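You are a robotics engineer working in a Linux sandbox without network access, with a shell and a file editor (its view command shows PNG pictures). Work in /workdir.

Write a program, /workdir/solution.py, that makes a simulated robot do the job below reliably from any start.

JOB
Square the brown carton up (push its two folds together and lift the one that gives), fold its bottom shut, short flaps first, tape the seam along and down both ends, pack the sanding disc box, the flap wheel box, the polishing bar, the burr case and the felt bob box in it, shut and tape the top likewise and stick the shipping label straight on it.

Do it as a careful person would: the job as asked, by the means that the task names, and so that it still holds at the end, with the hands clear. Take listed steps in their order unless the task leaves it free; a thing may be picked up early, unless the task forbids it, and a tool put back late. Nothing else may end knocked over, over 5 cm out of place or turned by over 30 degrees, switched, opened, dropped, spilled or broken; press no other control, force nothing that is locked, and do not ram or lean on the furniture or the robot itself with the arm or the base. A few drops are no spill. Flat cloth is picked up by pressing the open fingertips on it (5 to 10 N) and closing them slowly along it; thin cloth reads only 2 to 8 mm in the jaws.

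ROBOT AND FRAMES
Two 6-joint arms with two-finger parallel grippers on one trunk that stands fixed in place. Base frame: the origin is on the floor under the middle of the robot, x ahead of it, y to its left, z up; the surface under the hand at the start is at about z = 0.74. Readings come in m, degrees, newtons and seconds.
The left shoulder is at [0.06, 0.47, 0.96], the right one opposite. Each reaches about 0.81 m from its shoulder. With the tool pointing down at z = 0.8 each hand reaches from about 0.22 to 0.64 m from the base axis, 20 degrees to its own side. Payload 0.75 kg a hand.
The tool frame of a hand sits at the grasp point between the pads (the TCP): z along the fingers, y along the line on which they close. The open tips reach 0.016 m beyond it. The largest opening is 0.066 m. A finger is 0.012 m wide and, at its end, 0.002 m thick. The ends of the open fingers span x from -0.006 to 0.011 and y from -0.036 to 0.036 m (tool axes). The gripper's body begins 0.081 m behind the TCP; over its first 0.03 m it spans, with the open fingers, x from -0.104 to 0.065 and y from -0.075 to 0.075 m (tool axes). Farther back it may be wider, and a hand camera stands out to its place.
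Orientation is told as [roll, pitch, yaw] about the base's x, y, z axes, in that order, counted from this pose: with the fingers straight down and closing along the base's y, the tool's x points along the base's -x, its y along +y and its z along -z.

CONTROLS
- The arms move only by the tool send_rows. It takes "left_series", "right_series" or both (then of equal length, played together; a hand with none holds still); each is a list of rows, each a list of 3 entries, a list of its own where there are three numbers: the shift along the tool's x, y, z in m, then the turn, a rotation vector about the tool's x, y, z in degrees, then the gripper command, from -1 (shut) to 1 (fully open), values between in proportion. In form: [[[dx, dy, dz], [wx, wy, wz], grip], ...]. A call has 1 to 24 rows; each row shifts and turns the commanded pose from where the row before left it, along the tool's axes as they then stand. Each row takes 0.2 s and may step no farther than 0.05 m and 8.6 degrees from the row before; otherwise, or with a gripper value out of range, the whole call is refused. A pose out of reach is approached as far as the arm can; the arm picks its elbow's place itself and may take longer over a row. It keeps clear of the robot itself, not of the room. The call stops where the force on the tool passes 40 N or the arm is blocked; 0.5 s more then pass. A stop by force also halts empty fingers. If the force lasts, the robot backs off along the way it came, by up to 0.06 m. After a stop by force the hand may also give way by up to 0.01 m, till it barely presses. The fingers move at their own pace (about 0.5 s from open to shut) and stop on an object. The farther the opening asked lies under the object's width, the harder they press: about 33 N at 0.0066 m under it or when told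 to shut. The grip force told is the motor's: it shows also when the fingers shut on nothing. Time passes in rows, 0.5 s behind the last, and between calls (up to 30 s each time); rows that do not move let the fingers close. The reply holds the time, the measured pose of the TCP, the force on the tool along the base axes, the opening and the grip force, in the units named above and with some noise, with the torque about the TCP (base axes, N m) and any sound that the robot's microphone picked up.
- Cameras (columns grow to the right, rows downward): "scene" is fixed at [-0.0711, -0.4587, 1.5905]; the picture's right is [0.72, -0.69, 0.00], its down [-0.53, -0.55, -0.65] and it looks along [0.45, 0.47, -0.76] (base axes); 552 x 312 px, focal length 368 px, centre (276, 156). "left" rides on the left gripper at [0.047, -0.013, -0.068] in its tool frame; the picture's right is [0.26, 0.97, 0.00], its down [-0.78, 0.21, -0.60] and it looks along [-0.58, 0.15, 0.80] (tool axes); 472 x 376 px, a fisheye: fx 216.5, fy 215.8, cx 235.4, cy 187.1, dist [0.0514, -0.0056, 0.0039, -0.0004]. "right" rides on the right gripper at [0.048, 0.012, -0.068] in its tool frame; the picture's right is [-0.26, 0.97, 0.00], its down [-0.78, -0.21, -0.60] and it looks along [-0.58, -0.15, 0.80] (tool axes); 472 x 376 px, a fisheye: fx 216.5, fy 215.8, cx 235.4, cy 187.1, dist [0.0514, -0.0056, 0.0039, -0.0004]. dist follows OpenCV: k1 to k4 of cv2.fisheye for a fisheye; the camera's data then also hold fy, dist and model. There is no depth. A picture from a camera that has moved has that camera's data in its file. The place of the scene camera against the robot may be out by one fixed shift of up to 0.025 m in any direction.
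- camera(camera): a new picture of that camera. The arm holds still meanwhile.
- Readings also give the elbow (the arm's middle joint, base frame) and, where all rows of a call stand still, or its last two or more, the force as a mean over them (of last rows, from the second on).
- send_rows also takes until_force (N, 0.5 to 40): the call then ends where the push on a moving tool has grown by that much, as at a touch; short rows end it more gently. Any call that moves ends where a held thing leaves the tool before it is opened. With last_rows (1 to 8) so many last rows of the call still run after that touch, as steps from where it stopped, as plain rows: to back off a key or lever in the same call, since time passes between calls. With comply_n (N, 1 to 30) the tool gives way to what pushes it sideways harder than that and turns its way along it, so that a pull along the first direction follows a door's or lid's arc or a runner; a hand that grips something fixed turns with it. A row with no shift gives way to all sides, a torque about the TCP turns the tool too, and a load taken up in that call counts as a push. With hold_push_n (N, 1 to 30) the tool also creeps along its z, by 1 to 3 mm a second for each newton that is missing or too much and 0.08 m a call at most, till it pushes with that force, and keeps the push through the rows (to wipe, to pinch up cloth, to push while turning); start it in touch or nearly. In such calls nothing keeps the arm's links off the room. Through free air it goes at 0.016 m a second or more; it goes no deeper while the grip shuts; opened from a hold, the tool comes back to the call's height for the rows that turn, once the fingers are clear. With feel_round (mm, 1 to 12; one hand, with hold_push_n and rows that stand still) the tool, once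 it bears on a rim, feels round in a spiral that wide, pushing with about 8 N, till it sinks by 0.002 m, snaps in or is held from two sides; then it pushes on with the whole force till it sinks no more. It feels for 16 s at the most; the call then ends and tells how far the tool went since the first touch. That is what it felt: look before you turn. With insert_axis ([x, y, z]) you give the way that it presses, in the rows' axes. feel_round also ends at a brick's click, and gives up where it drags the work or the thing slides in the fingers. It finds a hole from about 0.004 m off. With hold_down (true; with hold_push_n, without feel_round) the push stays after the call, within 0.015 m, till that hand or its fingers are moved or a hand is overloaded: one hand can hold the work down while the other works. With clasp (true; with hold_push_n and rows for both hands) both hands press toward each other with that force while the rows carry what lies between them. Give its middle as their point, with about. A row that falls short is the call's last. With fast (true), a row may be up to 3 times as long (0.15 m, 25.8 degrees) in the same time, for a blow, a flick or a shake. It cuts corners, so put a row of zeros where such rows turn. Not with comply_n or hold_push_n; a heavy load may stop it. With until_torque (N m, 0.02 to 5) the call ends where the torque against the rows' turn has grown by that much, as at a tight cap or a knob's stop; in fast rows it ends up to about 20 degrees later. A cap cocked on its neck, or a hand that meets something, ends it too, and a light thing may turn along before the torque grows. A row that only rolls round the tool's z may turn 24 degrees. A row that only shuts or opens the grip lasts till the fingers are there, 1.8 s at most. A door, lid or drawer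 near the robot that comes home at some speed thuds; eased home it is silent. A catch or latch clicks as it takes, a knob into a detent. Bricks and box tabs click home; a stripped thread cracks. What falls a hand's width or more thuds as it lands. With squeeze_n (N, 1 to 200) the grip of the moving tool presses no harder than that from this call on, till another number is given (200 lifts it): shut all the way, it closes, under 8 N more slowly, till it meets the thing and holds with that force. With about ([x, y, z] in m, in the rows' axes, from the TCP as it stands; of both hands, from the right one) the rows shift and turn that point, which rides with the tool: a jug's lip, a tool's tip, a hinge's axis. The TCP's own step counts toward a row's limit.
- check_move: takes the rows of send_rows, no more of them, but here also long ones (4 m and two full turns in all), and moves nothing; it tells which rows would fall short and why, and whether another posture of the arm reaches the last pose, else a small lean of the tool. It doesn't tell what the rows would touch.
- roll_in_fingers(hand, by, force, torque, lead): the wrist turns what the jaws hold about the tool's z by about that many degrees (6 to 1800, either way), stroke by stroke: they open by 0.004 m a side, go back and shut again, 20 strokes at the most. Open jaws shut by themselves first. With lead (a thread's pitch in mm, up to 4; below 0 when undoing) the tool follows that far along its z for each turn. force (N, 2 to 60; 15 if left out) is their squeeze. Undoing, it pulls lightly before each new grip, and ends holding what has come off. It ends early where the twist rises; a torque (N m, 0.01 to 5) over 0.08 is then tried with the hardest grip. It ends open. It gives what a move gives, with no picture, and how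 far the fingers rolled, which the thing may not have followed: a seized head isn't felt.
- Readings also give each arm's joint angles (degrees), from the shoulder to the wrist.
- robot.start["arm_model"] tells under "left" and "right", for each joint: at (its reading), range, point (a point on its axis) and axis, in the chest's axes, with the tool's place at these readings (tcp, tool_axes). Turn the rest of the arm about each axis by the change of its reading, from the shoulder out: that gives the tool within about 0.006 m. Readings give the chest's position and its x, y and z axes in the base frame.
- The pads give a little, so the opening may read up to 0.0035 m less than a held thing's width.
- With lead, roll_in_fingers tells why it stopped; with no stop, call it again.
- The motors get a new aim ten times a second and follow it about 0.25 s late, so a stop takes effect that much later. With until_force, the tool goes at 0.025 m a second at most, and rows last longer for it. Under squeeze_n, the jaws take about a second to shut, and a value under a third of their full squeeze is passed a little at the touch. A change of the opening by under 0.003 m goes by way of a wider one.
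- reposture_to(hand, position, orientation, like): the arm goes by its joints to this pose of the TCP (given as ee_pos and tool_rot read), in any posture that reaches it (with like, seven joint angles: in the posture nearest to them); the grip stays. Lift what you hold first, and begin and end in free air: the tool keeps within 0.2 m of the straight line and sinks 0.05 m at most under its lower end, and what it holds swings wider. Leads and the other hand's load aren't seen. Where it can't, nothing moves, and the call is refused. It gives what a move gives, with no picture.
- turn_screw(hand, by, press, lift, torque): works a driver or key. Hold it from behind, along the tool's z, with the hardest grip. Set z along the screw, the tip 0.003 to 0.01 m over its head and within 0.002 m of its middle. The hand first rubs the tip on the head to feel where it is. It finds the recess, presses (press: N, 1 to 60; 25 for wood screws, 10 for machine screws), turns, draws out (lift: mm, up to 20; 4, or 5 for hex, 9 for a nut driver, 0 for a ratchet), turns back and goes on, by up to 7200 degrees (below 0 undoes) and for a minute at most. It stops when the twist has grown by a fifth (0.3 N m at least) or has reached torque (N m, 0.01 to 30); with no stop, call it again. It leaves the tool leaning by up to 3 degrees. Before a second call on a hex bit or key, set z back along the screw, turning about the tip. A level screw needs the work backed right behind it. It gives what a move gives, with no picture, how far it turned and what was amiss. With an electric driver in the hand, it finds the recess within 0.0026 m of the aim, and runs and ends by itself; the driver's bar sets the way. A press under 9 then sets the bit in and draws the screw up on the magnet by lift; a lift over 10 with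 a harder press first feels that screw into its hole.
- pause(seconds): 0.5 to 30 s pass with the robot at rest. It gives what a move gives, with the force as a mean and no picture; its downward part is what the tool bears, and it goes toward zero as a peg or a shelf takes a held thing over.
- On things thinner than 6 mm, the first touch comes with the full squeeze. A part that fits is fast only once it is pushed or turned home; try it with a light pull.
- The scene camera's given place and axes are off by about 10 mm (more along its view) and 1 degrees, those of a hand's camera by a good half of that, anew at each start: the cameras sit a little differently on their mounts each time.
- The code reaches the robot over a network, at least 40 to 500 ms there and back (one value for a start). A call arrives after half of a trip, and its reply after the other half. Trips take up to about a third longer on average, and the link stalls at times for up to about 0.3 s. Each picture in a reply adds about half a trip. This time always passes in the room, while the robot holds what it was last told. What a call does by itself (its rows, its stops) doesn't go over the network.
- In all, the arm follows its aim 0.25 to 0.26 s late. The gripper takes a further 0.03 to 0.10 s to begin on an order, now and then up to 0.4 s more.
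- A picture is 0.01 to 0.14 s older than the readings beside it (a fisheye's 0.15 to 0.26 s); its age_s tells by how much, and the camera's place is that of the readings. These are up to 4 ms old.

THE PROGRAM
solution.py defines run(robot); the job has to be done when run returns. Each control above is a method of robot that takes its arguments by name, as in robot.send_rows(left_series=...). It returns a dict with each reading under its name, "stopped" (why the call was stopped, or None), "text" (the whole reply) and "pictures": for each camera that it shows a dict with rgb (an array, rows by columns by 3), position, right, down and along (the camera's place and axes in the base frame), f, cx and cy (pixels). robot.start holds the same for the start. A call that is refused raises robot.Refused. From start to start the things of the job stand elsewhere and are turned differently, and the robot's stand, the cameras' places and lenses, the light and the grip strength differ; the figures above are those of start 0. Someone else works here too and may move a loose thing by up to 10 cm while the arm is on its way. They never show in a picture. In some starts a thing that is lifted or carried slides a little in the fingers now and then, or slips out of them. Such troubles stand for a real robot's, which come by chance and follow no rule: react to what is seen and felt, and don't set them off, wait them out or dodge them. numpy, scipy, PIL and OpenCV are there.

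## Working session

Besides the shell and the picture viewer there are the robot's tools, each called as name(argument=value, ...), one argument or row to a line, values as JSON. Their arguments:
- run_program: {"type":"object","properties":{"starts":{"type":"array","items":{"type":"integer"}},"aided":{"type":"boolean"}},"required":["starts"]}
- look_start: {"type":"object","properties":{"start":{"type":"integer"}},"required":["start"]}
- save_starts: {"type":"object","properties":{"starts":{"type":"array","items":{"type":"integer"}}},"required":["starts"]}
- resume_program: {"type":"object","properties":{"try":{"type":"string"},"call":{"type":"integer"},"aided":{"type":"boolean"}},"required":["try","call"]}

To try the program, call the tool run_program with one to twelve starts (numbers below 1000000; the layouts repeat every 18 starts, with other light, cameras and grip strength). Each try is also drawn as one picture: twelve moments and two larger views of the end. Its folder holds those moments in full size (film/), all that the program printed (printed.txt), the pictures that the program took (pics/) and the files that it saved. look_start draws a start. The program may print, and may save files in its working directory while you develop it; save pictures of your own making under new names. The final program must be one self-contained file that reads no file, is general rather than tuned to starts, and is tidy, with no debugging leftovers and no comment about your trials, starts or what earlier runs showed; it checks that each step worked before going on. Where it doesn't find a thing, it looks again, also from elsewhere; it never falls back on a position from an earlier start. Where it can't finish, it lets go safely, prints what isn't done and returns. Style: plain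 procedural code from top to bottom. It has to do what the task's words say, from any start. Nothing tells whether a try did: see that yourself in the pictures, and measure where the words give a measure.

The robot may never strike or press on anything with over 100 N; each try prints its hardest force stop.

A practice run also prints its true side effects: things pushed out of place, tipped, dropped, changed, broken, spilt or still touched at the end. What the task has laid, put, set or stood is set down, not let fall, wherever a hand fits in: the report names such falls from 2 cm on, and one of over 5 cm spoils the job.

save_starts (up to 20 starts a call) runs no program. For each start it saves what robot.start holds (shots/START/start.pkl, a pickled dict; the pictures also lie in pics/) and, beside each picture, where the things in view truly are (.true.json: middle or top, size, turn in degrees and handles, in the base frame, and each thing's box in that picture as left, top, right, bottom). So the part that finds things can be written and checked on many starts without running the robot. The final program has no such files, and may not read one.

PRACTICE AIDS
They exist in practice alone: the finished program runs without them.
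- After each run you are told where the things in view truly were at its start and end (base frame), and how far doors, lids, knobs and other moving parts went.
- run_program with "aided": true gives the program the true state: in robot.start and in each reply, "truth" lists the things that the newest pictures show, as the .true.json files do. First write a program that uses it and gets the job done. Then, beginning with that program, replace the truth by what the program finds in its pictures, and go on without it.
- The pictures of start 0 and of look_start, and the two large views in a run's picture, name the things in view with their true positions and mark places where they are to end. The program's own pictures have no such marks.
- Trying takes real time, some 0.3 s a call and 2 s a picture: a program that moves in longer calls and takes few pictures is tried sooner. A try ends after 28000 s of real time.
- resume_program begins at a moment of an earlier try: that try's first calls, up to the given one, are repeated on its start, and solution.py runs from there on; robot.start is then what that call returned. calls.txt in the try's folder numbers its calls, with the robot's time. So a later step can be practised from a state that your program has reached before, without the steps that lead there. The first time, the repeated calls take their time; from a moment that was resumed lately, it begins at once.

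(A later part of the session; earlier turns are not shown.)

```bash
cd /workdir && cat src/a_motion.py
```

```text
"""Makes up a flat carton, packs five things in it, tapes it shut and labels it.

Lengths are in metres and angles in degrees. A pose is a 4 x 4 matrix. The carton's own frame lies at its
middle: x along the seam, y across it, z out through the top.
"""
import itertools
import math
from functools import partial
from types import SimpleNamespace

import cv2
import numpy as np
from scipy import ndimage
from scipy.interpolate import interp1d
from scipy.optimize import differential_evolution
from scipy.spatial.transform import Rotation

S = SimpleNamespace()           # all that is known of the robot and the room during one run


class Trouble(Exception):
    """A step did not go as it should."""


# ---------------------------------------------------------------- geometry

EX, EY, UP = np.eye(3)
ZERO = np.zeros(3)
TABLE = 0.74


def vec(*values):
    return np.array(values, float)


def norm(v):
    return np.sqrt(np.sum(np.square(v), axis=-1))


def unit(v):
    return v / (norm(v)[..., None] + 1e-12)


def sin(angle):
    return np.sin(np.radians(angle))


def cos(angle):
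    return np.cos(np.radians(angle))


def atan(y, x):
    return np.degrees(np.arctan2(y, x))


def wrap(angle, period=360):
    return (angle + period / 2) % period - period / 2


def grid(xs, ys, zs):
    return np.array([(x, y, z) for x in xs for y in ys for z in zs], float)


def shifted(*offset):
    T = np.eye(4)
    T[:3, 3] = offset[0] if len(offset) == 1 else offset
    return T


def turned(axis, angle=1.0):
    T = np.eye(4)
    T[:3, :3] = cv2.Rodrigues(np.radians(axis * float(angle)))[0]
    return T


def spin(axis, angles):
    """Rotation matrices about the x, y or z axis (0, 1, 2) for an array of angles."""
    R = np.zeros(np.shape(angles) + (3, 3))
    i, j = (axis + 1) % 3, (axis + 2) % 3
    c, s = cos(angles), sin(angles)
    R[..., axis, axis], R[..., i, i], R[..., j, j], R[..., j, i], R[..., i, j] = 1, c, c, s, -s
    return R


def placed(x, y, yaw, z=TABLE):
    return shifted(x, y, z) @ turned(UP, yaw)


def pointing(azimuth, elevation, roll=0):
    """Tool axes for fingers that point along the azimuth and down by the elevation, unrolled with the camera below."""
    return turned(UP, azimuth) @ turned(EY, 90 + elevation) @ turned(UP, roll)


def inverse(T):
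    return np.linalg.inv(T)


def apply(T, points):
    return points @ T[:3, :3].T + T[:3, 3]


def rotation_of(T):
    return np.degrees(cv2.Rodrigues(T[:3, :3])[0].ravel())


def yaw_of(T):
    return atan(T[1, 0], T[0, 0])


def between(A, B, shares):
    """Poses at these shares of the straight way from A to B."""
    turn = rotation_of(A.T @ B)
    return [shifted((B[:3, 3] - A[:3, 3]) * t) @ A @ turned(turn, t) if t < 1 else B for t in shares]


def strides(poses, step, turn):
    """The number of steps that each leg of a run of poses needs."""
    A, B = np.asarray(poses[:-1]), np.asarray(poses[1:])
    angle = np.degrees(np.arccos(np.clip(((A * B)[:, :3, :3].sum((1, 2)) - 1) / 2, -1, 1)))
    return np.maximum(norm((B - A)[:, :3, 3]) / step, angle / turn)


def best_figures(cost, guess, lowest, highest, rounds):
    """Searches between the bounds for the figures with the least cost."""
    lowest, highest = vec(*lowest), vec(*highest)
    guess = np.clip(guess, lowest, highest)
    free = highest > lowest

    def full(shares):
        x = guess.copy()
        x[free] = lowest[free] + shares * (highest - lowest)[free]
        return x

    result = differential_evolution(lambda shares: cost(full(shares)), [(0, 1)] * free.sum(), maxiter=rounds, tol=0.002,
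                                    popsize=max(3, 24 // free.sum()), x0=(guess - lowest)[free] / (highest - lowest)[free],
                                    mutation=(0.4, 0.9), polish=False, seed=S.random)
    return full(result.x), result.fun


# ---------------------------------------------------------------- the arms

HANDS = ('left', 'right')
OTHER = {'left': 'right', 'right': 'left'}
SIDE = {'left': -1, 'right': 1}
SHOULDER = {'left': vec(0.06, 0.47, 0.96), 'right': vec(0.06, -0.47, 0.96)}
JOINT_SIGN = {'left': vec(-1, 1, 1, -1, 1, -1), 'right': np.ones(6)}
UPPER_ARM, FOREARM, HAND_LENGTH, ELBOW_KINK = 0.3059, 0.3, 0.1997, 11.23
LOWEST = vec(-120, -60, 22, -168, -100, -168)
HIGHEST = vec(120, 66, 165, 168, 108, 168)
EASE = vec(10, 5, 12, 10, 10, 10)               # a joint this far from its limit is at ease
STRAIGHT = 9                                    # a wrist that is bent less than this cannot follow a line
STIFFNESS = vec(160, 140, 180, 45, 100, 15)     # N m per radian that a joint lies off its aim
OPEN = 0.066
TIP = 0.016


def links(Q, base):
    """Elbow, wrist and tool axes for joint angles Q."""
    waist = spin(2, Q[..., 0])
    fore = waist @ spin(1, Q[..., 1] + Q[..., 2])
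    elbow = base + UPPER_ARM * (waist @ spin(1, Q[..., 1] + ELBOW_KINK))[..., 2]
    return elbow, elbow + FOREARM * fore[..., 2], fore @ spin(2, Q[..., 3]) @ spin(1, Q[..., 4]) @ spin(2, Q[..., 5])


def tool_pose(Q, base):
    _, wrist, R = links(Q, base)
    T = np.zeros(Q.shape[:-1] + (4, 4))
    T[..., :3, :3], T[..., :3, 3], T[..., 3, 3] = R, wrist + HAND_LENGTH * R[..., 2], 1
    return T


def joints_for(hand, T, wrist_side=1):
    """Joint angles for tool poses, with the wrist bent to that side. Out of reach, the elbow falls below its range."""
    T = np.asarray(T)
    wrist = T[..., :3, 3] - HAND_LENGTH * T[..., :3, 2] - S.base[hand]
    reach = norm(wrist)
    bend = np.degrees(np.arccos(np.clip((reach ** 2 - UPPER_ARM ** 2 - FOREARM ** 2) / (2 * UPPER_ARM * FOREARM), -1, 1)))
    waist = atan(wrist[..., 1], wrist[..., 0])
    lift = atan(norm(wrist[..., :2]), wrist[..., 2]) - atan(FOREARM * sin(bend), UPPER_ARM + FOREARM * cos(bend))
    M = np.swapaxes(spin(2, waist) @ spin(1, lift + bend), -1, -2) @ T[..., :3, :3]
    short = 1000 * np.maximum(0, reach - UPPER_ARM - FOREARM)
    N = M * wrist_side
    return np.stack([waist, lift - ELBOW_KINK, bend + ELBOW_KINK - short, atan(N[..., 1, 2], N[..., 0, 2]),
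                     wrist_side * atan(norm(M[..., :2, 2]), M[..., 2, 2]), atan(N[..., 2, 1], -N[..., 2, 0])], -1)


def joint_margins(Q):
    """How far a run of postures keeps from the limits, from a straight wrist and from jumps; 1 is ample."""
    return np.r_[np.minimum(Q - LOWEST, HIGHEST - Q).min(0) / EASE, (np.abs(Q[:, 4]).min() - STRAIGHT) / 10,
                 max(-1, (80 - np.abs(np.diff(Q, axis=0)).max(initial=0)) / 25)]


def tightness(margins):
    """Next to nothing for margins of 1 and more, UNFIT and more for any below 0."""
    return np.where(margins > 0, np.exp(-2 * np.abs(margins)), UNFIT * (1 - margins)).sum(-1)


def postures(hand, poses):
    """The easier of the two runs of postures that give these tool poses."""
    Q = joints_for(hand, poses)
    flipped = np.column_stack([Q[:, :3], wrap(Q[:, 3:] * [1, -1, 1] + [180, 0, 180])])
    return min(Q, flipped, key=lambda run: tightness(joint_margins(run)) + np.abs(run[0] - S.q[hand]).max() / 1000)


def jacobian(q, point):
    """Row i: how a point given in the tool's frame moves per radian of joint i."""
    elbow, wrist, R = links(q, ZERO)
    across = vec(-sin(q[0]), cos(q[0]), 0)
    axes = [UP, across, across, unit(wrist - elbow), R @ vec(sin(q[5]), cos(q[5]), 0), R[:, 2]]
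    return np.cross(axes, wrist + R @ (point + HAND_LENGTH * UP) - [ZERO, ZERO, elbow, wrist, wrist, wrist])


def bearing(hand, point):
    return atan(point[1] - SHOULDER[hand][1], point[0] - SHOULDER[hand][0])


def readings(hand):
    return np.delete(S.last[hand + '_joint angles'], 2) * JOINT_SIGN[hand]


def measured_joints(hand):
    return readings(hand) + S.errors[hand][:6]


def measured(hand):
    return tool_pose(measured_joints(hand), S.base[hand])


def meant(hand):
    return tool_pose(S.q[hand], S.base[hand])


def trailing(hand, q):
    """How far the joints stay behind their aims, from friction and the arm's weight."""
    _, wrist, R = links(q, ZERO)
    reach = (wrist + 0.1 * R[:, 2]) @ vec(cos(q[0]), sin(q[0]), 0)
    friction = vec(0.16, 0.37 + 1.7 * reach, 0.43, 0.15, 0.2, 0.1)
    return S.way[hand] * friction + vec(0, -0.25 - 2.4 * reach, -0.35, 0, 0, 0) + S.bias[hand]


def aim_for(hand, q, push):
    """The joint aims that hold the arm at q while it bears its load and pushes with that force."""
    load = S.load[hand]
    torque = jacobian(q, load.tip) @ push + jacobian(q, load.centre) @ UP * load.weight
    return q - S.errors[hand][:6] + trailing(hand, q) + np.degrees(torque / STIFFNESS)


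def take_readings_as_aims():
    for hand in HANDS:
        S.aim[hand], S.q[hand] = readings(hand), measured_joints(hand)
        S.way[hand], S.push[hand] = np.zeros(6), ZERO


def reposture(hand, q):
    """In free air: goes to a posture close by. This also sets the commanded pose, from which the rows count."""
    aim = aim_for(hand, q, ZERO)
    T = tool_pose(aim, SHOULDER[hand])
    angles = Rotation.from_matrix((T @ turned(EY, 180))[:3, :3]).as_euler('xyz', degrees=True)
    try:
        S.last = S.robot.reposture_to(hand=hand, position=T[:3, 3].tolist(), orientation=angles.tolist(),
                                      like=np.insert(aim * JOINT_SIGN[hand], 2, 0).tolist())
    except S.robot.Refused:
        return False
    S.aim[hand], S.q[hand] = aim, q
    if S.last['stopped'] or np.abs(readings(hand) - aim).max() > 15:
        take_readings_as_aims()
        return False
    return True


def play(rows, leeway=1.0, **options):
    """Runs the hands' equally long lists of (joint angles, push, opening), as long as the hands keep within the leeway."""
    aims = {hand: [np.r_[S.aim[hand], S.q[hand], S.opening[hand]]] for hand in rows}
    for moment in zip(*rows.values()):
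        legs = {}
        for hand, (q, push, opening) in zip(rows, moment):
            S.way[hand], S.push[hand] = np.clip(S.way[hand] + (q - aims[hand][-1][6:12]) / 0.15, -1, 1), push
            legs[hand] = np.array([np.r_[aims[hand][-1][:12], opening], np.r_[aim_for(hand, q, push), q, opening]])
        count = int(max(strides(tool_pose(leg[:, :6], ZERO), 0.047, 8.2)[0] for leg in legs.values())) + 2
        for hand in rows:
            aims[hand] += list(np.linspace(*legs[hand], count)[1:])
    for first in range(0, len(next(iter(aims.values()))) - 1, 24):
        series = {}
        for hand in rows:
            part = np.array(aims[hand][first:first + 25])
            poses = tool_pose(part[:, :6], ZERO)
            series[hand + '_series'] = [[D[:3, 3].tolist(), rotation_of(D).tolist(), float(min(1, 2 * opening / OPEN - 1))]
                                        for D, opening in zip(inverse(poses[:-1]) @ poses[1:], part[1:, 12])]
            S.aim[hand], S.q[hand], S.opening[hand] = part[-1, :6], part[-1, 6:12], part[-1, 12]
        S.last = S.robot.send_rows(**series, **options)
        if S.last['stopped'] or 'out of reach' in S.last['text']:
            take_readings_as_aims()
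            raise Trouble('an arm was stopped on its way')
        if any(has_lost_load(hand) for hand in rows):
            raise Trouble('a thing has slipped out of the fingers')
        if max(norm(lag_of(hand)) for hand in rows) > leeway:
            raise Trouble('a hand has not met what it should')


def lag_of(hand):
    return (measured(hand) - meant(hand))[:3, 3]


def stay(hands, rows=1, **options):
    play({hand: [(S.q[hand], S.push[hand], S.opening[hand])] * rows for hand in hands}, **options)


def set_jaws(hand, opening, **options):
    S.opening[hand] = opening
    stay([hand], 3, **options)
    return S.last[hand + '_grip_width']


def grip(hand, it, width, force):
    if abs(set_jaws(hand, 0, squeeze_n=force) - width) > 0.006:
        let_go(hand, min(OPEN, width + 0.025))
        raise Trouble('the fingers have missed the %s' % it.name)


def take_up(hand, it, load):
    S.load[hand] = load
    del S.blocks[it.name]


def let_go(hand, opening):
    S.load[hand] = load_of()
    set_jaws(hand, opening, squeeze_n=200)


def has_lost_load(hand):
    return S.load[hand].weight > 0 and S.last[hand + '_grip_width'] < 0.01


def wait(seconds):
    S.last = S.robot.pause(seconds=seconds)


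def learn_lag(hands, gain=0.4):
    """In free air: takes what the joints still lack into their later aims."""
    for hand in hands:
        S.bias[hand] = S.bias[hand] + gain * np.clip(S.q[hand] - measured_joints(hand), -1, 1)


# ---------------------------------------------------------------- scripts
# A script is a list of beats. In a beat, hands go straight to an act each: a pose, an opening and a push.

def act(pose, opening=0.0, push=ZERO):
    return SimpleNamespace(pose=pose, opening=opening, push=push)


def touch(point, axes, opening=0.0, push=ZERO, x=0.0025, y=0.0):
    """The act that has the spot (x, y) of the fingers' ends at the point."""
    return act(shifted(point) @ axes @ shifted(-x, -y, -TIP), opening, push)


def beat(step=0.03, rows=1, **acts):
    """The hands go no farther than step in a row of 0.2 s, and take at least so many rows."""
    return SimpleNamespace(step=step, rows=rows, acts=acts)


def both(act_of, *figures, step=0.03, rows=1):
    return beat(step, rows, **{hand: act_of(SIDE[hand], *figures) for hand in HANDS})


def set_at(T, script):
    return [beat(b.step, b.rows, **{hand: act(T @ a.pose, a.opening, T[:3, :3] @ a.push) for hand, a in b.acts.items()})
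            for b in script]


def trace(script, rough=True):
    """For each hand of the first beat: its poses, pushes and openings, row by row or in rough steps."""
    now = script[0].acts
    rows = {hand: [(a.pose, a.push, a.opening)] for hand, a in now.items()}
    for b in script[1:]:
        then = {**now, **b.acts}
        step, turn, count = (0.06, 25, 1) if rough else (b.step, 7.5, b.rows)
        count = max(count, *(math.ceil(strides([now[hand].pose, a.pose], step, turn)[0] - 0.01) for hand, a in b.acts.items()))
        shares = np.arange(1, count + 1) / count
        for hand, a in now.items():
            rows[hand] += [(T, a.push + (then[hand].push - a.push) * t, then[hand].opening)
                           for T, t in zip(between(a.pose, then[hand].pose, shares), shares)]
        now = then
    return {hand: [np.array(column) for column in zip(*rows[hand])] for hand in rows}


def perform(script, leeway=0.024):
    """Plays a script on from where the hands are."""
    start = beat(**{hand: act(meant(hand), S.opening[hand], S.push[hand]) for b in script for hand in b.acts})
    rows = {}
    for hand, (poses, pushes, openings) in trace([start] + script, rough=False).items():
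        Q = joints_for(hand, poses, np.sign(S.q[hand][4]))
        if np.abs(np.diff(Q, axis=0)).max() > 60 or (Q[1:] < LOWEST - 6).any() or (Q[1:] > HIGHEST + 4).any():
            raise Trouble('the %s arm cannot go straight to where it is needed' % hand)
        rows[hand] = list(zip(Q, pushes, openings))[1:]
    play(rows, leeway)


def go_to_start(script):
    """Brings the hands round all obstacles to the first beat, in postures that suit the whole script."""
    for hand, a in script[0].acts.items():
        S.opening[hand] = a.opening
    travel({hand: postures(hand, poses)[0] for hand, (poses, _, _) in trace(script).items()})


def go_open(poses):
    go_to_start([beat(**{hand: act(T, OPEN) for hand, T in poses.items()})])


def rest(*hands):
    go_open({hand: REST[hand] for hand in hands})


def carry_out(script, later=()):
    """Plays a script that later beats may follow. Its second beat is still in free air, and serves to correct the aims."""
    go_to_start([*script, *later])
    perform(script[1:2])
    learn_lag(script[1].acts, 0.7)
    if script[2:]:
        perform(script[2:])


# ---------------------------------------------------------------- keeping clear

FINGERS = np.vstack([grid(xs, [-y, y], [z]) for xs, y, z in (([-4, 8], 2, 16), ([-12, 12], 10, -4), ([-20, 0, 17], 17, -22),
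                                                             ([-26, 0, 22], 23, -38), ([-32, 0, 27], 29, -55))]) / 1000
HAND_BODY = np.vstack([grid([-35, 15], [-75, -38, 0, 38, 75], [-77, -105]), grid([-104, -70], [-21, 21], [-83, -128]),
                       grid([60], [-28, 28], [-68, -90])]) / 1000
WRIST = grid([0], [0], [-0.135, -0.165])
ARM_RADIUS = 0.04
ROBOT_PARTS = [(shifted(0, 0, 0.6), vec(0.19, 0.7, 0.238)),
               (shifted(0.05, 0.47, 0.9), vec(0.09, 0.08, 0.1)), (shifted(0.05, -0.47, 0.9), vec(0.09, 0.08, 0.1))]
SWEEP = vec(1, 1, 0.8, 0.4, 0.4, 0.25)          # roughly how far a degree of each joint moves the hand
UNFIT = 10                                      # the strain from which on a plan cannot be carried out
REST = {hand: shifted(0.32, -0.45 * SIDE[hand], 1.0) @ pointing(0, 90) for hand in HANDS}


def load_of(points=np.zeros((0, 3)), weight=0.0, centre=ZERO, tip=TIP * UP):
    """What a hand carries, in the tool's frame. Pushes act at the tip."""
    return SimpleNamespace(points=points, weight=weight, centre=centre, tip=tip)


def body(hand, Q, opening, load):
    """Points on the fingers, the hand and its load, and balls along the arm, with their radii."""
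    elbow, wrist, R = links(Q, S.base[hand])
    tool = np.vstack([FINGERS, HAND_BODY, load.points, WRIST]) + HAND_LENGTH * UP
    kink = S.base[hand] + 0.3 * (spin(2, Q[:, 0]) @ spin(1, Q[:, 1]))[..., 2]
    arm = wrist[:, None] + (elbow - wrist)[:, None] * np.arange(7)[:, None] / 6
    centres = np.concatenate([wrist[:, None] + tool @ R.transpose(0, 2, 1), arm, kink[:, None]], axis=1)
    centres[:, :len(FINGERS)] += np.sign(FINGERS[:, 1:2]) * (R[:, :, 1].T * opening / 2).T[:, None]
    return centres, np.repeat([0, ARM_RADIUS], [len(tool) - 2, 10])


def gaps(centres, radii, blocks):
    """For each set of balls and each block (pose, half sizes): the gap between them, or a lower bound if it is wide."""
    points, out = centres.reshape(-1, 3).T.copy(), np.full((len(centres), len(blocks)), 0.04)
    low, high = points.min(1) - 0.08, points.max(1) + 0.08
    for k, (T, half) in enumerate(blocks):
        if (np.abs(np.clip(T[:3, 3], low, high) - T[:3, 3]) <= np.abs(T[:3, :3]) @ half).all():
            d = np.abs(T[:3, :3].T @ (points - T[:3, 3:])) - half[:, None]
            distance = np.sqrt(np.square(np.maximum(d, 0)).sum(0)) + np.minimum(d.max(0), 0)
            out[:, k] = (distance.reshape(len(centres), -1) - radii).min(1)
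    return out


def gap_between(left, right):
    (a, ra), (b, rb) = left, right
    squares = (a * a).sum(2)[:, :, None] + (b * b).sum(2)[:, None] - 2 * a @ b.transpose(0, 2, 1)
    return (np.sqrt(np.abs(squares)) - ra[:, None] - rb).min((1, 2)) - 0.01


def blocks_but(*names):
    return ROBOT_PARTS + [block for name, blocks in S.blocks.items() if name not in names for block in blocks]


def strain(traces, blocks, T=np.eye(4), loads=None):
    """How near a traced script, set at T, comes to the joints' limits, the blocks, the table and the other arm."""
    margins, bodies = [], []
    for hand, (poses, _, openings) in traces.items():
        Q = postures(hand, T @ poses)
        bodies.append(body(hand, Q, openings, (loads or {}).get(hand, load_of())))
        lowest = bodies[-1][0][:, len(FINGERS):len(FINGERS) + len(HAND_BODY), 2].min()
        margins += [*joint_margins(Q), (lowest - TABLE - 0.003) / 0.006, *((gaps(*bodies[-1], blocks).min(0) - 0.002) / 0.012)]
    if len(bodies) == 2:
        margins.append(gap_between(*bodies).min() / 0.012)
    return tightness(np.array(margins))


def easiest(script_of, choices, awkwardness, blocks):
    """Of the scripts for all choices of figures, the one with the least strain and awkwardness, and that sum."""
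    least, best = np.inf, None
    for figures in sorted(itertools.product(*choices), key=lambda figures: np.abs(figures) @ awkwardness):
        cost = np.abs(figures) @ awkwardness
        if cost < least:
            script = script_of(*figures)
            cost += strain(trace(script), blocks)
            if cost < least:
                least, best = cost, script
    return least, best


def way_round(start, goal):
    """Postures of both arms to pass on the way from start to goal, so that they touch nothing."""
    blocks, moving = blocks_but() + [(np.eye(4), vec(2, 2, TABLE))], (start != goal).any(1)[:, None]

    def lack(way):
        Q = np.concatenate([np.linspace(a, b, 4 + int(np.abs((b - a) * SWEEP).max() / 2.5)) for a, b in zip(way, way[1:])])
        bodies = [body(hand, Q[:, i], S.opening[hand], S.load[hand]) for i, hand in enumerate(HANDS)]
        room = np.column_stack([gaps(*bodies[i], blocks) for i in np.flatnonzero(moving)] + [gap_between(*bodies) - 0.015])
        gone = np.r_[0, np.abs(np.diff(Q, axis=0) * SWEEP).max((1, 2)).cumsum()][:, None] * 0.001
        return (np.minimum(0.025, np.minimum(room[0] + gone, room[-1] + gone[-1] - gone) - 0.005) - room).max()

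    best = lack([start, goal]), [start, goal]
    for k in range(500):
        if best[0] <= 0:
            break
        if k > 100 and k % 2 and len(best[1]) > 2:
            middle = [q + S.random.normal(size=q.shape) * 4 / SWEEP * moving for q in best[1][1:-1]]
        else:
            shares = [S.random.uniform(*span, (2, 1)) for span in ([(0, 1)] if k % 3 else [(0, 0.4), (0.6, 1)])]
            middle = [start + (goal - start) * t + moving * min(1.6, 0.3 + k / 60)
                      * (S.random.normal(size=start.shape) * [12, 10, 14, 10, 12, 10] - [0, 20, 0, 0, 0, 0]) for t in shares]
        way = [start] + [np.where(moving, np.clip(q, LOWEST + 8, HIGHEST - 3), q) for q in middle] + [goal]
        best = min(best, (lack(way), way), key=lambda tried: tried[0])
    if best[0] > 0.02:
        raise Trouble('there is no free way for the arms')
    return best[1]


def travel(goals):
    """Takes arms through free air to a posture each, easing off at the start and the end."""
    goals = {hand: q for hand, q in goals.items() if np.abs(q - S.q[hand]).max() > 0.3}
    if not goals:
        return stay(HANDS, 2)
    start = np.array([S.q[hand] for hand in HANDS])
    way, times = np.array(way_round(start, np.array([goals.get(hand, S.q[hand]) for hand in HANDS]))), [0]
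    for a, b in zip(way, way[1:]):
        poses = tool_pose(np.linspace(a, b, 11), ZERO)
        rows = max(np.abs(b - a).max() / 12, *(10 * strides(poses[:, i], 0.044, 7.6).max() for i in (0, 1)))
        times.append(times[-1] + 0.01 + rows * (1 + max(S.load[hand].weight for hand in goals) / 8))
    pace = np.r_[0, np.convolve(np.ones(math.ceil(times[-1])), [1, 2, 2, 1, 0]).cumsum()]
    path = interp1d(np.divide(times, times[-1]), way, axis=0)(pace / pace[-1])
    sides = np.where(path[..., 4] < 0, -1, 1)
    path[1:-2, :, 4] = (sides * np.maximum(np.abs(path[..., 4]), 7))[1:-2]
    for part in np.split(path, np.flatnonzero(np.diff(sides, axis=0).any(1)) + 1):
        for i, hand in enumerate(HANDS):
            if part[0, i, 4] * S.q[hand][4] < 0 and not reposture(hand, part[0, i]):
                raise Trouble('the %s wrist does not bend the other way' % hand)
        play({hand: [(q, ZERO, S.opening[hand]) for q in part[:, i]] for i, hand in enumerate(HANDS) if hand in goals})
    learn_lag(goals)


def wall_at(y):
    return shifted(0, y + 1, 0), vec(2, 1, 3)


def begin(robot):
    S.robot, S.last, S.random = robot, robot.start, np.random.default_rng(0)
    S.base, S.packed, S.gun_home = dict(SHOULDER), [], None
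    S.q, S.aim, S.way, S.push, S.mount, S.lens, S.gain, S.fingers, S.pose = ({} for _ in range(9))
    S.errors = {hand: np.zeros(15) for hand in HANDS}
    S.bias = {hand: np.zeros(6) for hand in HANDS}
    S.opening = {hand: OPEN for hand in HANDS}
    S.load = {hand: load_of() for hand in HANDS}
    S.blocks = {'unseen': [(shifted(0, 0, TABLE), vec(2, 2, 0.09)), (shifted(1, 0, TABLE), vec(0.4, 2, 0.28))],
                'wall': [wall_at(0.58)]}
    take_readings_as_aims()
```

```bash
cd /workdir && cat src/d_carton.py
```

```text
# ---------------------------------------------------------------- squaring up

def carton_points(box):
    """Points along the edges of the walls and flaps, in the carton's upright frame."""
    spots = grid([-1, -0.5, 0, 0.5, 1], [1], [-1, 1])
    return apply(inverse(level_frame(box)), np.vstack([apply(T, spots * half) for T, half in carton_blocks(box)]))


def crowding(points, blocks, least=0.004):
    return tightness((gaps(points[None], 0, blocks)[0] - least) / 0.012)


def squaring(opened, left_roll, right_roll, floor=0.0):
    """Raises the right fold against the left hand, then bends the tube well past square so that it stays open.

    The frame lies on the table under the left fold; opened is the angle that the short walls have at the start.
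    A fold gives only if it is pushed right on its crease, so the right fingertip first feels for the table: floor.
    """
    def left(x, z, tilt, push=ZERO):
        return touch(vec(x, 0, z), pointing(0, 90 - tilt, left_roll), 0, push)

    def right(angle, x=0.0, z=0.0, tilt=15, push=ZERO, finger=1):
        fold = 2 * vec(HALF_LENGTH + HALF_WIDTH * cos(angle), 0, HALF_WIDTH * sin(angle)) + [-0.006, 0, floor + 0.004]
        return touch(fold + [x, 0, z], pointing(180, 90 - tilt, right_roll), OPEN, push, y=-finger * sin(right_roll) * OPEN / 2)

    def tilt(angle):
        return np.interp(angle, [60, 65, 85, 98], [35, 38, 46, 50])

    def squeeze(angle, step, rows=1):
        force = np.interp(angle, [7, 12, 25, 40, 60], [16, 14, 8, 4, 2]) * EX
        return beat(step, rows, left=left(-0.006, 0, tilt(angle), force - 2 * UP), right=right(angle, push=-force))

    room, low = max(0, 0.11 * cos(opened) - 0.01), -0.0102 * (opened < 4)
    feeling = [beat(step, left=left(-0.006, z, tilt(opened), -force * UP), right=right(opened, 0.014, low + z, push=-force * UP))
               for z, step, force in ((0.09, 0, 0), (0.013, 0.015, 0), (0, 0.003, 2))]
    lifting = [beat(0.003, right=right(opened, 0.011)), beat(0.003, right=right(opened)), squeeze(opened, 0.004, 4),
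               *(squeeze(angle, 0.002 + angle / 5000) for angle in (7, 12, 25) if angle > opened)]
    bending = [*(squeeze(angle, 0.01) for angle in (40, 50, 60) if angle > opened),
               beat(0.003, left=left(-0.006, 0.008, tilt(opened) + 2, 2 * EX)),
               *(beat(0.012, left=left(room - 0.006, 0.01, tilt(angle), 2 * EX), right=right(angle, room, z, push=-2 * EX))
                 for angle, z in ((65, -0.003), (85, -0.007), (98, -0.012)) if angle > opened),
               beat(0.003, right=right(98, room, -0.018, 10, -2 * EX)),
               beat(left=left(room - 0.09, 0.04, 50)), beat(left=left(room - 0.2, 0.15, 40)),
               *(beat(0.008, right=right(angle, room - 0.065, 0.001, 0, -force * UP, -1))
                 for angle, force in ((110, 5), (120, 5), (130, 6), (136, 8)))]
    leaving = [beat(0.01, right=right(angle, room - 0.06, z, 0, finger=-1))
               for angle, z in ((130, 0.004), (115, 0.006), (100, 0.011), (90, 0.036))]
    return feeling, lifting, bending, leaving


def dragging(start, goal, style):
    """Two fingertips press on the flat carton and draw it along."""
    def finger(side, share, z, force):
        hand = HANDS[side > 0]
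        along, across, elevation = style[3:] if side > 0 else style[:3]
        point = apply(placed(*(start + (goal - start) * share)), vec(side * along, across, z))
        return touch(point, pointing(bearing(hand, point), elevation), 0, -force * UP, x=0.0085)

    return [both(finger, 0, 0.08, 0), both(finger, 0, 0.025, 0, step=0.015), both(finger, 0, 0.007, 0, step=0.004),
            both(finger, 0, 0.006, 5, rows=2), both(finger, 0.5, 0.006, 5, step=0.006), both(finger, 1, 0.006, 5, step=0.006),
            both(finger, 1, 0.02, 0, step=0.005), both(finger, 1, 0.08, 0)]


def open_carton():
    """Squares the carton up, or first draws it to where both folds can be got at."""
    box, blocks, opened = S.box, blocks_but('carton'), 90 - S.box[SHEAR]
    rolls = [(a, b) for a in (90, -90) for b in (90, -90)]
    traces = [trace(sum(squaring(opened, *roll)[:3], [])) for roll in rolls]
    swept = grid(np.linspace(-0.185, 0.185, 15), np.linspace(-0.124, 0.124, 11), [0.025])

    def fold_frame(x):
        return placed(*x[:3]) @ shifted(-HALF_LENGTH - HALF_WIDTH * cos(opened), x[3], 0)

    def cost(x):
        return (strain(traces[int(x[4])], blocks, fold_frame(x)) + crowding(apply(placed(*x[:3]), swept), blocks, 0)
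                + tightness(vec(x[0] - S.edge - 0.06) / 0.02) + 5 * abs(x[3]) + norm((x[:3] - box[:3]) * [4, 4, 0.01]))

    def scripts(floor=0.0):
        return [set_at(fold_frame(here), part) for part in squaring(opened, *rolls[int(here[4])], floor)]

    def span():
        return norm((measured('right') - measured('left'))[:2, 3])

    x = np.r_[box[:3], 0, 0]
    here, here_cost = best_figures(cost, x, x - [0, 0, 0, 0.025, 0], x + [0, 0, 0, 0.025, 3.99], 4)
    if opened < 8 and here_cost > 2.5 + 14 * S.drags:
        there, there_cost = best_figures(cost, here, [0.3, -0.08, -115, -0.025, 0], [0.56, 0.16, -65, 0.025, 3.99], 35)
        if there_cost < here_cost - 0.5:
            style, _ = best_figures(lambda y: strain(trace(dragging(box[:3], there[:3], y)), blocks) + norm(y[1::3]) * 8,
                                    [0.1, 0, 80] * 2, [0.07, -0.03, 65] * 2, [0.14, 0.03, 85] * 2, 6)
            S.drags += 1
            return work(dragging(box[:3], there[:3], style), changed(box, slice(3), there[:3]))
    go_to_start(sum(scripts(), []))
    if review([take_view(hand) for hand in HANDS]):
        return
    middle = apply(placed(*box[:3]), 0.025 * cos(opened) * EX)
    work(scripts()[0], changed(box, [0, 1, SHEAR], [middle[0], middle[1], 0]), sum(scripts()[1:], []))
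    _, lifting, bending, leaving = scripts(np.clip(lag_of('right')[2] - 0.0015, -0.003, 0.003))
    perform(lifting[:1])
    learn_lag(['right'], 1)
    perform(lifting[1:3])
    before = span()
    perform(lifting[2:])
    if opened < 8 and before - span() < 0.009:
        perform(lifting[::-1])
        raise Trouble('the folds do not give')
    perform(bending)
    wait(20 if opened < 60 else 10)
    perform(leaving)


# ---------------------------------------------------------------- turning and shifting the carton

def tipped(box):
    """The carton after a quarter turn that takes its top away from the robot."""
    upper, lower = (np.full(4, 90.0 * (box[end].mean() > 45)) for end in (UPPER, LOWER))
    return np.r_[box[:3], 0, upper, lower, 0] if box[ROLL] else np.r_[box[:3], 0, lower, upper, 90]


def carton_way(box, goal):
    """The poses through which the carton's upright frame is taken to the goal: first along the bench, then over."""
    before, after = (level_frame(b)[2, 3] - TABLE for b in (box, goal))
    way = [placed(*(box + (goal - box) * t)[:3], TABLE + before) for t in np.linspace(0, 1, 2 + int(abs(goal[2] - box[2]) / 10))]
    return way + [placed(*goal[:3], TABLE + before * cos(tip) + after * sin(tip)) @ turned(EX, -tip)
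                  for tip in range(15, 91, 15) if box[ROLL] != goal[ROLL]]


def clasping(way, lift, force, style):
    """Both hands press on the end walls and take the carton along its way."""
    up = way[-1][2, :3]

    def hand(side, T, rise, gap, push):
        cone, lean = style[2:4] if side > 0 else style[:2]
        axes = turned(EX, atan(-up[1], up[2]) / 2 - lean) @ pointing(90 + 90 * side, cone)
        pose = touch(side * (HALF_LENGTH + BOARD + gap) * EX + style[4] * up, axes, x=-0.0035).pose
        return act(shifted(0, 0, rise) @ T @ pose, 0.05, -side * push * T[:3, 0])

    return [both(hand, way[0], 0.07, 0.028, 0), both(hand, way[0], 0, 0.014, 0, step=0.018), both(hand, way[0], 0, 0, 0, step=0.004),
            both(hand, way[0], 0, -0.002, force, rows=3), *(both(hand, T, lift, -0.002, force, step=0.01, rows=2) for T in way),
            both(hand, way[-1], -0.001, -0.002, force, step=0.003), both(hand, way[-1], 0, 0.008, 0, step=0.003),
            both(hand, way[-1], 0.07, 0.028, 0, step=0.018)]


def job(*scripts, **loads):
    """Ways to do one piece of work on the carton, and what the hands carry meanwhile."""
    return SimpleNamespace(ways=[trace(script) for script in scripts], loads=loads)


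def strains(task, station):
    return [strain(traces, blocks_but('carton'), station, task.loads) for traces in task.ways]


def move_carton(goal, jobs):
    """Brings the carton, shaped like goal, to the place that suits the next jobs best."""
    box, blocks, points = S.box, blocks_but('carton'), carton_points(S.box)
    tipping = box[ROLL] != goal[ROLL]
    lift, force = (0.012, 5) if tipping else (0.002, 7) if S.packed else (0.008, 5)
    walls = carton_blocks(box)

    def cost(x):
        way = carton_way(box, changed(goal, slice(3), x[:3]))
        script = clasping(way, lift, force, x[3:])
        hands = np.vstack([apply(a.pose, HAND_BODY) for a in script[2].acts.values()])
        return (strain(trace(script), blocks) + crowding(hands, walls, 0)
                + crowding(np.vstack([apply(T, points) for T in way[1:]]), blocks) + tightness(vec(x[0] - S.edge - 0.055) / 0.03)
                + sum(min(strains(task, placed(*x[:3], way[-1][2, 3]))) for task in jobs))

    x = [*box[:3], 42, 0, 42, 0, 0.008]
    for good in (3, 5, UNFIT, UNFIT):
        x, least = best_figures(cost, x, [0.32, -0.1, -110, 30, -40, 30, -40, 0], [0.52, 0.14, -15, 65, 30, 65, 30, 0.016], 35)
        if least < good:
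            break
    if least > 3 * UNFIT:
        raise Trouble('there is no place for the carton at which the work can go on')
    goal = changed(goal, [0, 1, 2, SHEAR], [*x[:3], 0])
    work(clasping(carton_way(box, goal), lift, force, x[3:]), goal)


def tip_carton(*jobs):
    goal = tipped(S.box)
    work_until(lambda: S.box[ROLL] == goal[ROLL], move_carton, goal, jobs)


def shift_carton(*jobs):
    def worst():
        return max(min(strains(task, level_frame(S.box))) for task in jobs)

    if worst() > 3:
        work_until(lambda: worst() < 2 * UNFIT, lambda: move_carton(S.box, jobs))


# ---------------------------------------------------------------- flaps

def on_flap(wall, angle, radius, off=0.003):
    """A spot on an upper flap, off outside its inner face, and the direction that folds the flap in."""
    T = wall_frames(0)[wall] @ shifted(0, 0, SHORT_HINGE if wall < 2 else LONG_HINGE) @ turned(EX, angle)
    return apply(T, vec(0, off, radius)), -T[:3, 1]


def short_folding():
    """Both short flaps are bent far in, as they spring back."""
    def hand(side, angle, elevation, radius, force):
        spot, inward = on_flap(int(side < 0), angle, radius)
        return touch(spot, pointing(90 + 90 * side, elevation), 0.045, force * inward, x=-0.0035 if angle < elevation else 0.0085)

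    stages = [(0, 30, 0.046, 0), (20, 33, 0.046, 3), (45, 35, 0.04, 4), (70, 35, 0.038, 4), (90, 38, 0.034, 5),
              (105, 46, 0.03, 6), (118, 52, 0.028, 7), (131, 53, 0.028, 8)]
    return ([both(hand, -40, 30, 0.07, 0), both(hand, -20, 30, 0.046, 0, step=0.01), *(both(hand, *s, step=0.004) for s in stages)],
            [both(hand, 90, 50, 0.032, 0, step=0.005), both(hand, 45, 45, 0.05, 0, step=0.01), both(hand, -30, 40, 0.1, 0)])


def spreading():
    """Both long flaps are bent outward, to let the hands in."""
    def hand(side, angle, radius, force):
        spot, inward = on_flap(2 + (side > 0), angle, radius, -0.003)
        return touch(spot, turned(EX, side * (angle + 20) * 0.3) @ pointing(90 + 90 * side, 60), 0, -force * inward, x=0.0085)

    return ([both(hand, 8, 0.11, 0), both(hand, 15, 0.058, 0, step=0.012),
             *(both(hand, angle, 0.058, 4, step=0.005) for angle in (-10, -30, -55, -78))],
            [both(hand, angle, radius, 0, step=0.012) for angle, radius in ((-50, 0.058), (-20, 0.06), (-5, 0.12))])


def long_folding(lean, skew, near_done=False, far_done=False):
    """The left fingers spread between the short flaps and take them down, while the right hand folds the near long flap.

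    The right hand then straddles the carton's edge, so that the carton cannot slide when the left folds the far one.
    """
    def wedge(x, z, opening=0.04):
        return touch(vec(x, 0.027, z), pointing(90, 90), opening)

    def near(angle, force=0, off=ZERO):
        spot, inward = on_flap(3, angle, max(0.046, 0.054 - angle / 4000))
        return touch(spot + off, pointing(90, 48, -90) @ turned(EY, lean), OPEN, force * inward, y=-0.034)

    def far(angle, force=0, off=ZERO):
        spot, inward = on_flap(2, angle, 0.056)
        return touch(spot + off, turned(EX, -10) @ pointing(skew, 25 + angle / 6), 0, force * inward, x=0.0085)

    beside = near(0, 0, vec(0, -0.065, -0.01))
    wedging = [beat(left=wedge(-0.14, 0.1), right=beside), beat(0.02, left=wedge(0, 0.075)), beat(0.006, left=wedge(0, 0.048)),
               beat(rows=5, left=wedge(0, 0.048, 0.061)), beat(0.004, left=wedge(0, 0.034, 0.061))]
    leaving = [beat(rows=3, left=wedge(0, 0.034)), beat(0.012, left=wedge(0, 0.08)), beat(left=wedge(-0.13, 0.12))]
    nearer = [*(beat(0.005, right=near(angle, 4)) for angle in (0, 20, 45, 70, 90)), beat(rows=2, right=near(90, 10))]
    farther = [beat(left=far(0, 0, vec(-0.05, 0.06, 0.05))), beat(0.02, left=far(0, 0, vec(0, 0.06, -0.012))),
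               *(beat(0.005, left=far(angle, 4)) for angle in (0, 20, 45, 70, 90)), beat(rows=2, left=far(90, 8))]
    if near_done or far_done:
        folding = [beat(right=beside, **farther[0].acts), farther[1], *(nearer + farther[2:] if near_done else farther[2:] + nearer)]
    else:
        folding = wedging + nearer + leaving + farther
    return folding, [beat(0.008, left=far(60), right=near(60)),
                     beat(0.02, left=far(30, 0, vec(0, 0.03, 0.04)), right=near(30, 0, vec(0, -0.04, 0.04)))]


SHORT_FOLDING, SPREADING = [short_folding()], [spreading()]


def long_foldings(*done):
    return [long_folding(0, 0, *done), long_folding(-25, 15, *done)]


def folding_job(ways):
    return job(*(folding for folding, _ in ways))


def bend(ways, seconds, flaps, angle):
    """Plays the easiest of some folding scripts on the carton and holds its end, so that the creases set."""
    shift_carton(folding_job(ways))
    scripts = ways[np.argmin(strains(folding_job(ways), level_frame(S.box)))]
    folding, leaving = (set_at(level_frame(S.box), script) for script in scripts)
    work(folding, changed(S.box, flaps, angle), leaving)
    wait(seconds)
    perform(leaving)


def fold_short_flaps():
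    work_until(lambda: S.box[SHORT].min() > 55, bend, SHORT_FOLDING, 12, SHORT, 81)


def spread_long_flaps():
    work_until(lambda: S.box[LONG].max() < -22, bend, SPREADING, 0.5, LONG, -37)


def fold_long_flaps():
    work_until(lambda: S.box[LONG].min() > 42, lambda: bend(long_foldings(*S.box[LONG][::-1] > 30), 12, LONG, 55))
```

```bash
cd /workdir && cat src/e_tape.py; tail -n +60 view/mock.txt | grep -v '^  [a-z]' | cut -c1-160
```

```text
# ---------------------------------------------------------------- taping

ROLLER = vec(0.105, -0.061, 0)                  # in the gun's frame, whose origin is the middle of the roll
DROOP = 47.5                                    # the gun sags in the fingers until its handle meets the hand


def gun_hold(along=0.0, droop=DROOP, sunk=0.0):
    """The tool's pose in the gun's frame."""
    spot = vec(along - 0.087, -0.0275, sunk - 0.006) - vec(0.0045, 0.0015, 0.005) * droop / DROOP
    return shifted(spot) @ pointing(0, 90 - droop, 180)


def gun_load(hold):
    rim = [vec(0.053 * cos(a), 0.053 * sin(a), z) for a in range(0, 360, 45) for z in (-0.029, 0.026)]
    points = np.vstack([rim, ROLLER + grid([0.01], [-0.012, 0.012], [-0.03, 0.026]), grid([-0.19], [-0.027], [-0.017, 0.014])])
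    return load_of(apply(inverse(hold), points), 4.5, apply(inverse(hold), vec(-0.015, -0.01, 0)), apply(inverse(hold), ROLLER))


def taping(hold):
    """The roller runs up the +x end, along the seam and down the other end, while the left hand keeps the flaps down.

    On top the gun stays upright, as it would twist in the fingers if it pressed aslant.
    """
    def gun(x, z, lead, along=0.0, down=0.0):
        pose = shifted(x, -0.001, z) @ turned(EX, 90) @ turned(UP, lead - 90) @ shifted(-ROLLER)
        return act(pose @ hold, 0, vec(along, 0, -down))

    def astride(x, z, force=0):
        return touch(vec(x, 0, LID + z), pointing(-25, 65), OPEN, -force * UP, x=0.0085)

    def aside(x, y, z, force=0):
        return touch(vec(x, y, LID + z), pointing(-90, 35), 0.04, -force * UP, x=0.0085)

    end, top = HALF_LENGTH + BOARD + 0.012, LID + 0.012
    return [beat(left=astride(-0.07, 0.08), right=gun(end + 0.03, 0.035, -2)),
            beat(0.01, left=astride(-0.07, 0.06), right=gun(end + 0.015, 0.012, -6)),
            beat(0.006, left=astride(-0.07, 0, 8)), beat(0.005, left=astride(-0.07, 0, 12), right=gun(end, 0.01, -6, -2)),
            beat(rows=4, right=gun(end, 0.012, -8, -7.5)), beat(0.005, right=gun(end, 0.046, -8, -7.5)),
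            beat(0.005, right=gun(0.088, top + 0.01, -2)), beat(rows=5, right=gun(0.088, top - 0.002, 0, down=7)),
            beat(0.005, right=gun(0.04, top - 0.002, 4, down=7)),
            beat(0.005, left=astride(-0.07, 0.02)), beat(left=astride(-0.11, 0.03)), beat(left=aside(-0.08, 0.07, 0.04)),
            beat(0.02, left=aside(-0.03, 0.058, 0.02)), beat(0.005, left=aside(-0.03, 0.058, -0.002, 12)),
            beat(0.005, right=gun(-0.102, top - 0.002, 10, down=7)), beat(rows=5, right=gun(-0.114, top + 0.002, 20)),
            beat(0.012, right=gun(-end - 0.006, top - 0.004, 50)), beat(0.008, right=gun(-end - 0.005, 0.036, 62)),
            beat(rows=6, right=gun(-end, 0.034, 62, 8)), beat(0.004, right=gun(-end, 0.004, 62, 8)),
            beat(rows=5, right=gun(-end - 0.003, 0.004, 58)), beat(0.01, right=gun(-end - 0.025, 0.02, 40)),
            beat(0.02, right=gun(-end - 0.05, 0.11, 10)), beat(0.006, left=aside(-0.03, 0.058, 0.015)),
            beat(left=aside(-0.03, 0.11, 0.06))]


def hover_over(it, hand, plan):
    """Brings the hand over a thing and looks again, as it may have been moved. Returns plan() for where it lies now."""
    for _ in range(3):
        go_to_start(plan().reaching)
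        before = S.pose[it.name]
        pose, score = refine(it, np.r_[before[:2, 3], yaw_of(before)], [take_view(hand)])
        if score:
            note_place(it, pose)
            return plan()
        find(it, hand)
    raise Trouble('the %s does not stay where it was seen' % it.name)


def gun_plan(place):
    """Scripts to come down on the gun's handle and to lift it, with the hand leaning as suits the arm best.

    The gun first rises on its roller, and so turns in the fingers until it has sagged all the way.
    """
    def over(lean, step, angle, z, opening=0.0):
        pose = place @ shifted(0.192 * (1 - cos(angle)), 0, 0.192 * sin(angle) + z) @ gun_hold(0, lean)
        return beat(step, right=act(pose, opening))

    def script(lean):
        return [over(lean, 0.02, 0, 0.11, OPEN), over(lean, 0.015, 0, 0.045, 0.05), over(lean, 0.01, 0, 0, 0.05),
                *(over(lean, 0.009, angle, 0) for angle in np.linspace(0, DROOP - lean, 5)),
                *(over(lean, 0.012, DROOP - lean, z) for z in (0.015, 0.055))]

    _, best = easiest(script, [(0, 10, 20, 30)], [0.005], blocks_but(GUN.name))
    return SimpleNamespace(reaching=best[:3], lifting=best[3:])


def put_gun_back():
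    """Sets the roller down first and lets the gun turn in a light grip until it lies."""
    if not S.load['right'].weight:
        take_gun()
    plan = gun_plan(S.gun_home)
    carry_out(plan.lifting[:-3:-1])
    set_jaws('right', 0, squeeze_n=12)
    perform(plan.lifting[-3::-1])
    let_go('right', 0.05)
    note_place(GUN, S.gun_home)
    perform(plan.reaching[1::-1])


def take_gun():
    find(GUN, 'right')
    plan = hover_over(GUN, 'right', lambda: gun_plan(S.pose[GUN.name]))
    carry_out(plan.reaching, plan.lifting)
    grip('right', GUN, 0.02, 16)
    if S.gun_home is None:
        S.gun_home = S.pose[GUN.name]
    take_up('right', GUN, load_of(weight=2))
    perform(plan.lifting[:4])
    S.load['right'] = gun_load(gun_hold())
    perform(plan.lifting[4:])
    set_jaws('right', 0, squeeze_n=200)


def see_gun_hold():
    """Shows the gun to the left camera, and returns how it sits in the hand."""
    def shape(x):
        return moved(measured('right') @ inverse(gun_hold(*x)), GUN.shape)

    x = guess = vec(0, DROOP, 0)
    rest('left')
    go_to_start([beat(right=act(shifted(0.42, -0.12, 1.2) @ pointing(5, DROOP, 180)))])
    roll = shape(x)[0][0][:3, 3]
    views = look(roll, ['left'], 10, 0.22)
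    proofs = [evidence(GUN, views[0], roll, 0.15)]
    x, _ = best_figures(lambda y: -support(shape(y), proofs), x, [-0.02, 0, -0.02], [0.02, 90, 0.02], 12)
    x = fit_edges(GUN, shape, x, guess, vec(0.003, 3, 0.003), views, (5, 3, 2))
    if (np.abs(x - guess) > [0.012, 8, 0.006]).any() or agreement(GUN, shape(x), views)[0] < 0.7:
        raise Trouble('the tape gun does not sit in the hand as it should')
    return gun_hold(*x)


def ready_gun():
    if S.load['right'].weight:
        put_gun_back()
    take_gun()
    return see_gun_hold()


def lay_tape():
    shift_carton(job(taping(gun_hold()), right=gun_load(gun_hold())))
    try:
        work(set_at(level_frame(S.box), taping(insist(ready_gun, tries=4))), changed(S.box, UPPER, 90))
    except Trouble:
        back_off()
    rest('left')
    if GUN.name not in S.blocks:
        insist(put_gun_back)


def is_taped():
    """Whether both long flaps lie flat, with tape all along the seam and down both ends."""
    if S.box[LONG].min() < 78:
        return False
    spots = [(vec(x, 0, LID), UP) for x in np.linspace(-0.09, 0.09, 7)]
    spots += [(vec(side * (HALF_LENGTH + BOARD), 0, z), side * EX) for side in (-1, 1) for z in (0.018, 0.032)]
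    views = S.views
    for turn in (60, 75, 35, None):
        spots = [spot for spot in spots if max(tape_contrast(view, *spot) for view in views) < 0.12]
        if not spots or turn is None:
            return not spots
        spot = spots[-1][0]
        hand = HANDS[int(spot[0] > 0)]
        views = look(apply(level_frame(S.box), spot), [hand], 42, 0.22, turn - 60 * (hand == 'left'))


def tape_seam():
    work_until(is_taped, lay_tape)


def tape_contrast(view, spot, normal):
    """How much more orange the carton is on both sides of the seam at this spot than farther out."""
    T = level_frame(S.box)
    across = vec(sin(S.box[SHEAR]), cos(S.box[SHEAR]), 0)
    pixels = project(view, apply(T, spot + vec(-0.009, 0.009, -0.056, -0.046, 0.046, 0.056)[:, None] * across))
    on_card = np.isin(sample(view.kind, pixels), [CARD, ORANGE])
    if not on_card[:2].all() or on_card.sum() < 4 or unit(apply(inverse(T), view.pose[:3, 3]) - spot) @ normal < 0.15:
        return 0
    warm = tints(np.stack([sample(view.rgb[..., c], pixels[on_card], 1) for c in range(3)], -1))[0]
    return warm[:2].min() - np.median(warm[2:])
 total sim 994 pics 59 cpu 274
== 11 [  0.395   0.025 -90.   ] edge 0.22
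 total sim 983 pics 61 cpu 322
== 12 [  0.443   0.134 -54.678] edge 0.22
 total sim 990 pics 61 cpu 223
== 13 [  0.345   0.075 -90.   ] edge 0.18
   move_carton r.tape g@2/17=0.05 r.tape g@2/17=0.05
 total sim 991 pics 61 cpu 163
== 14 [  0.345   0.025 -90.   ] edge 0.17
 total sim 996 pics 59 cpu 233
== 15 [   0.344    0.094 -116.565] edge 0.16
   move_carton r.tape g@2/17=0.08 r.tape g@2/17=0.09
 total sim 1022 pics 61 cpu 329
== 17 [   0.366   -0.07  -119.476] edge 0.23
 total sim 1010 pics 61 cpu 226
```

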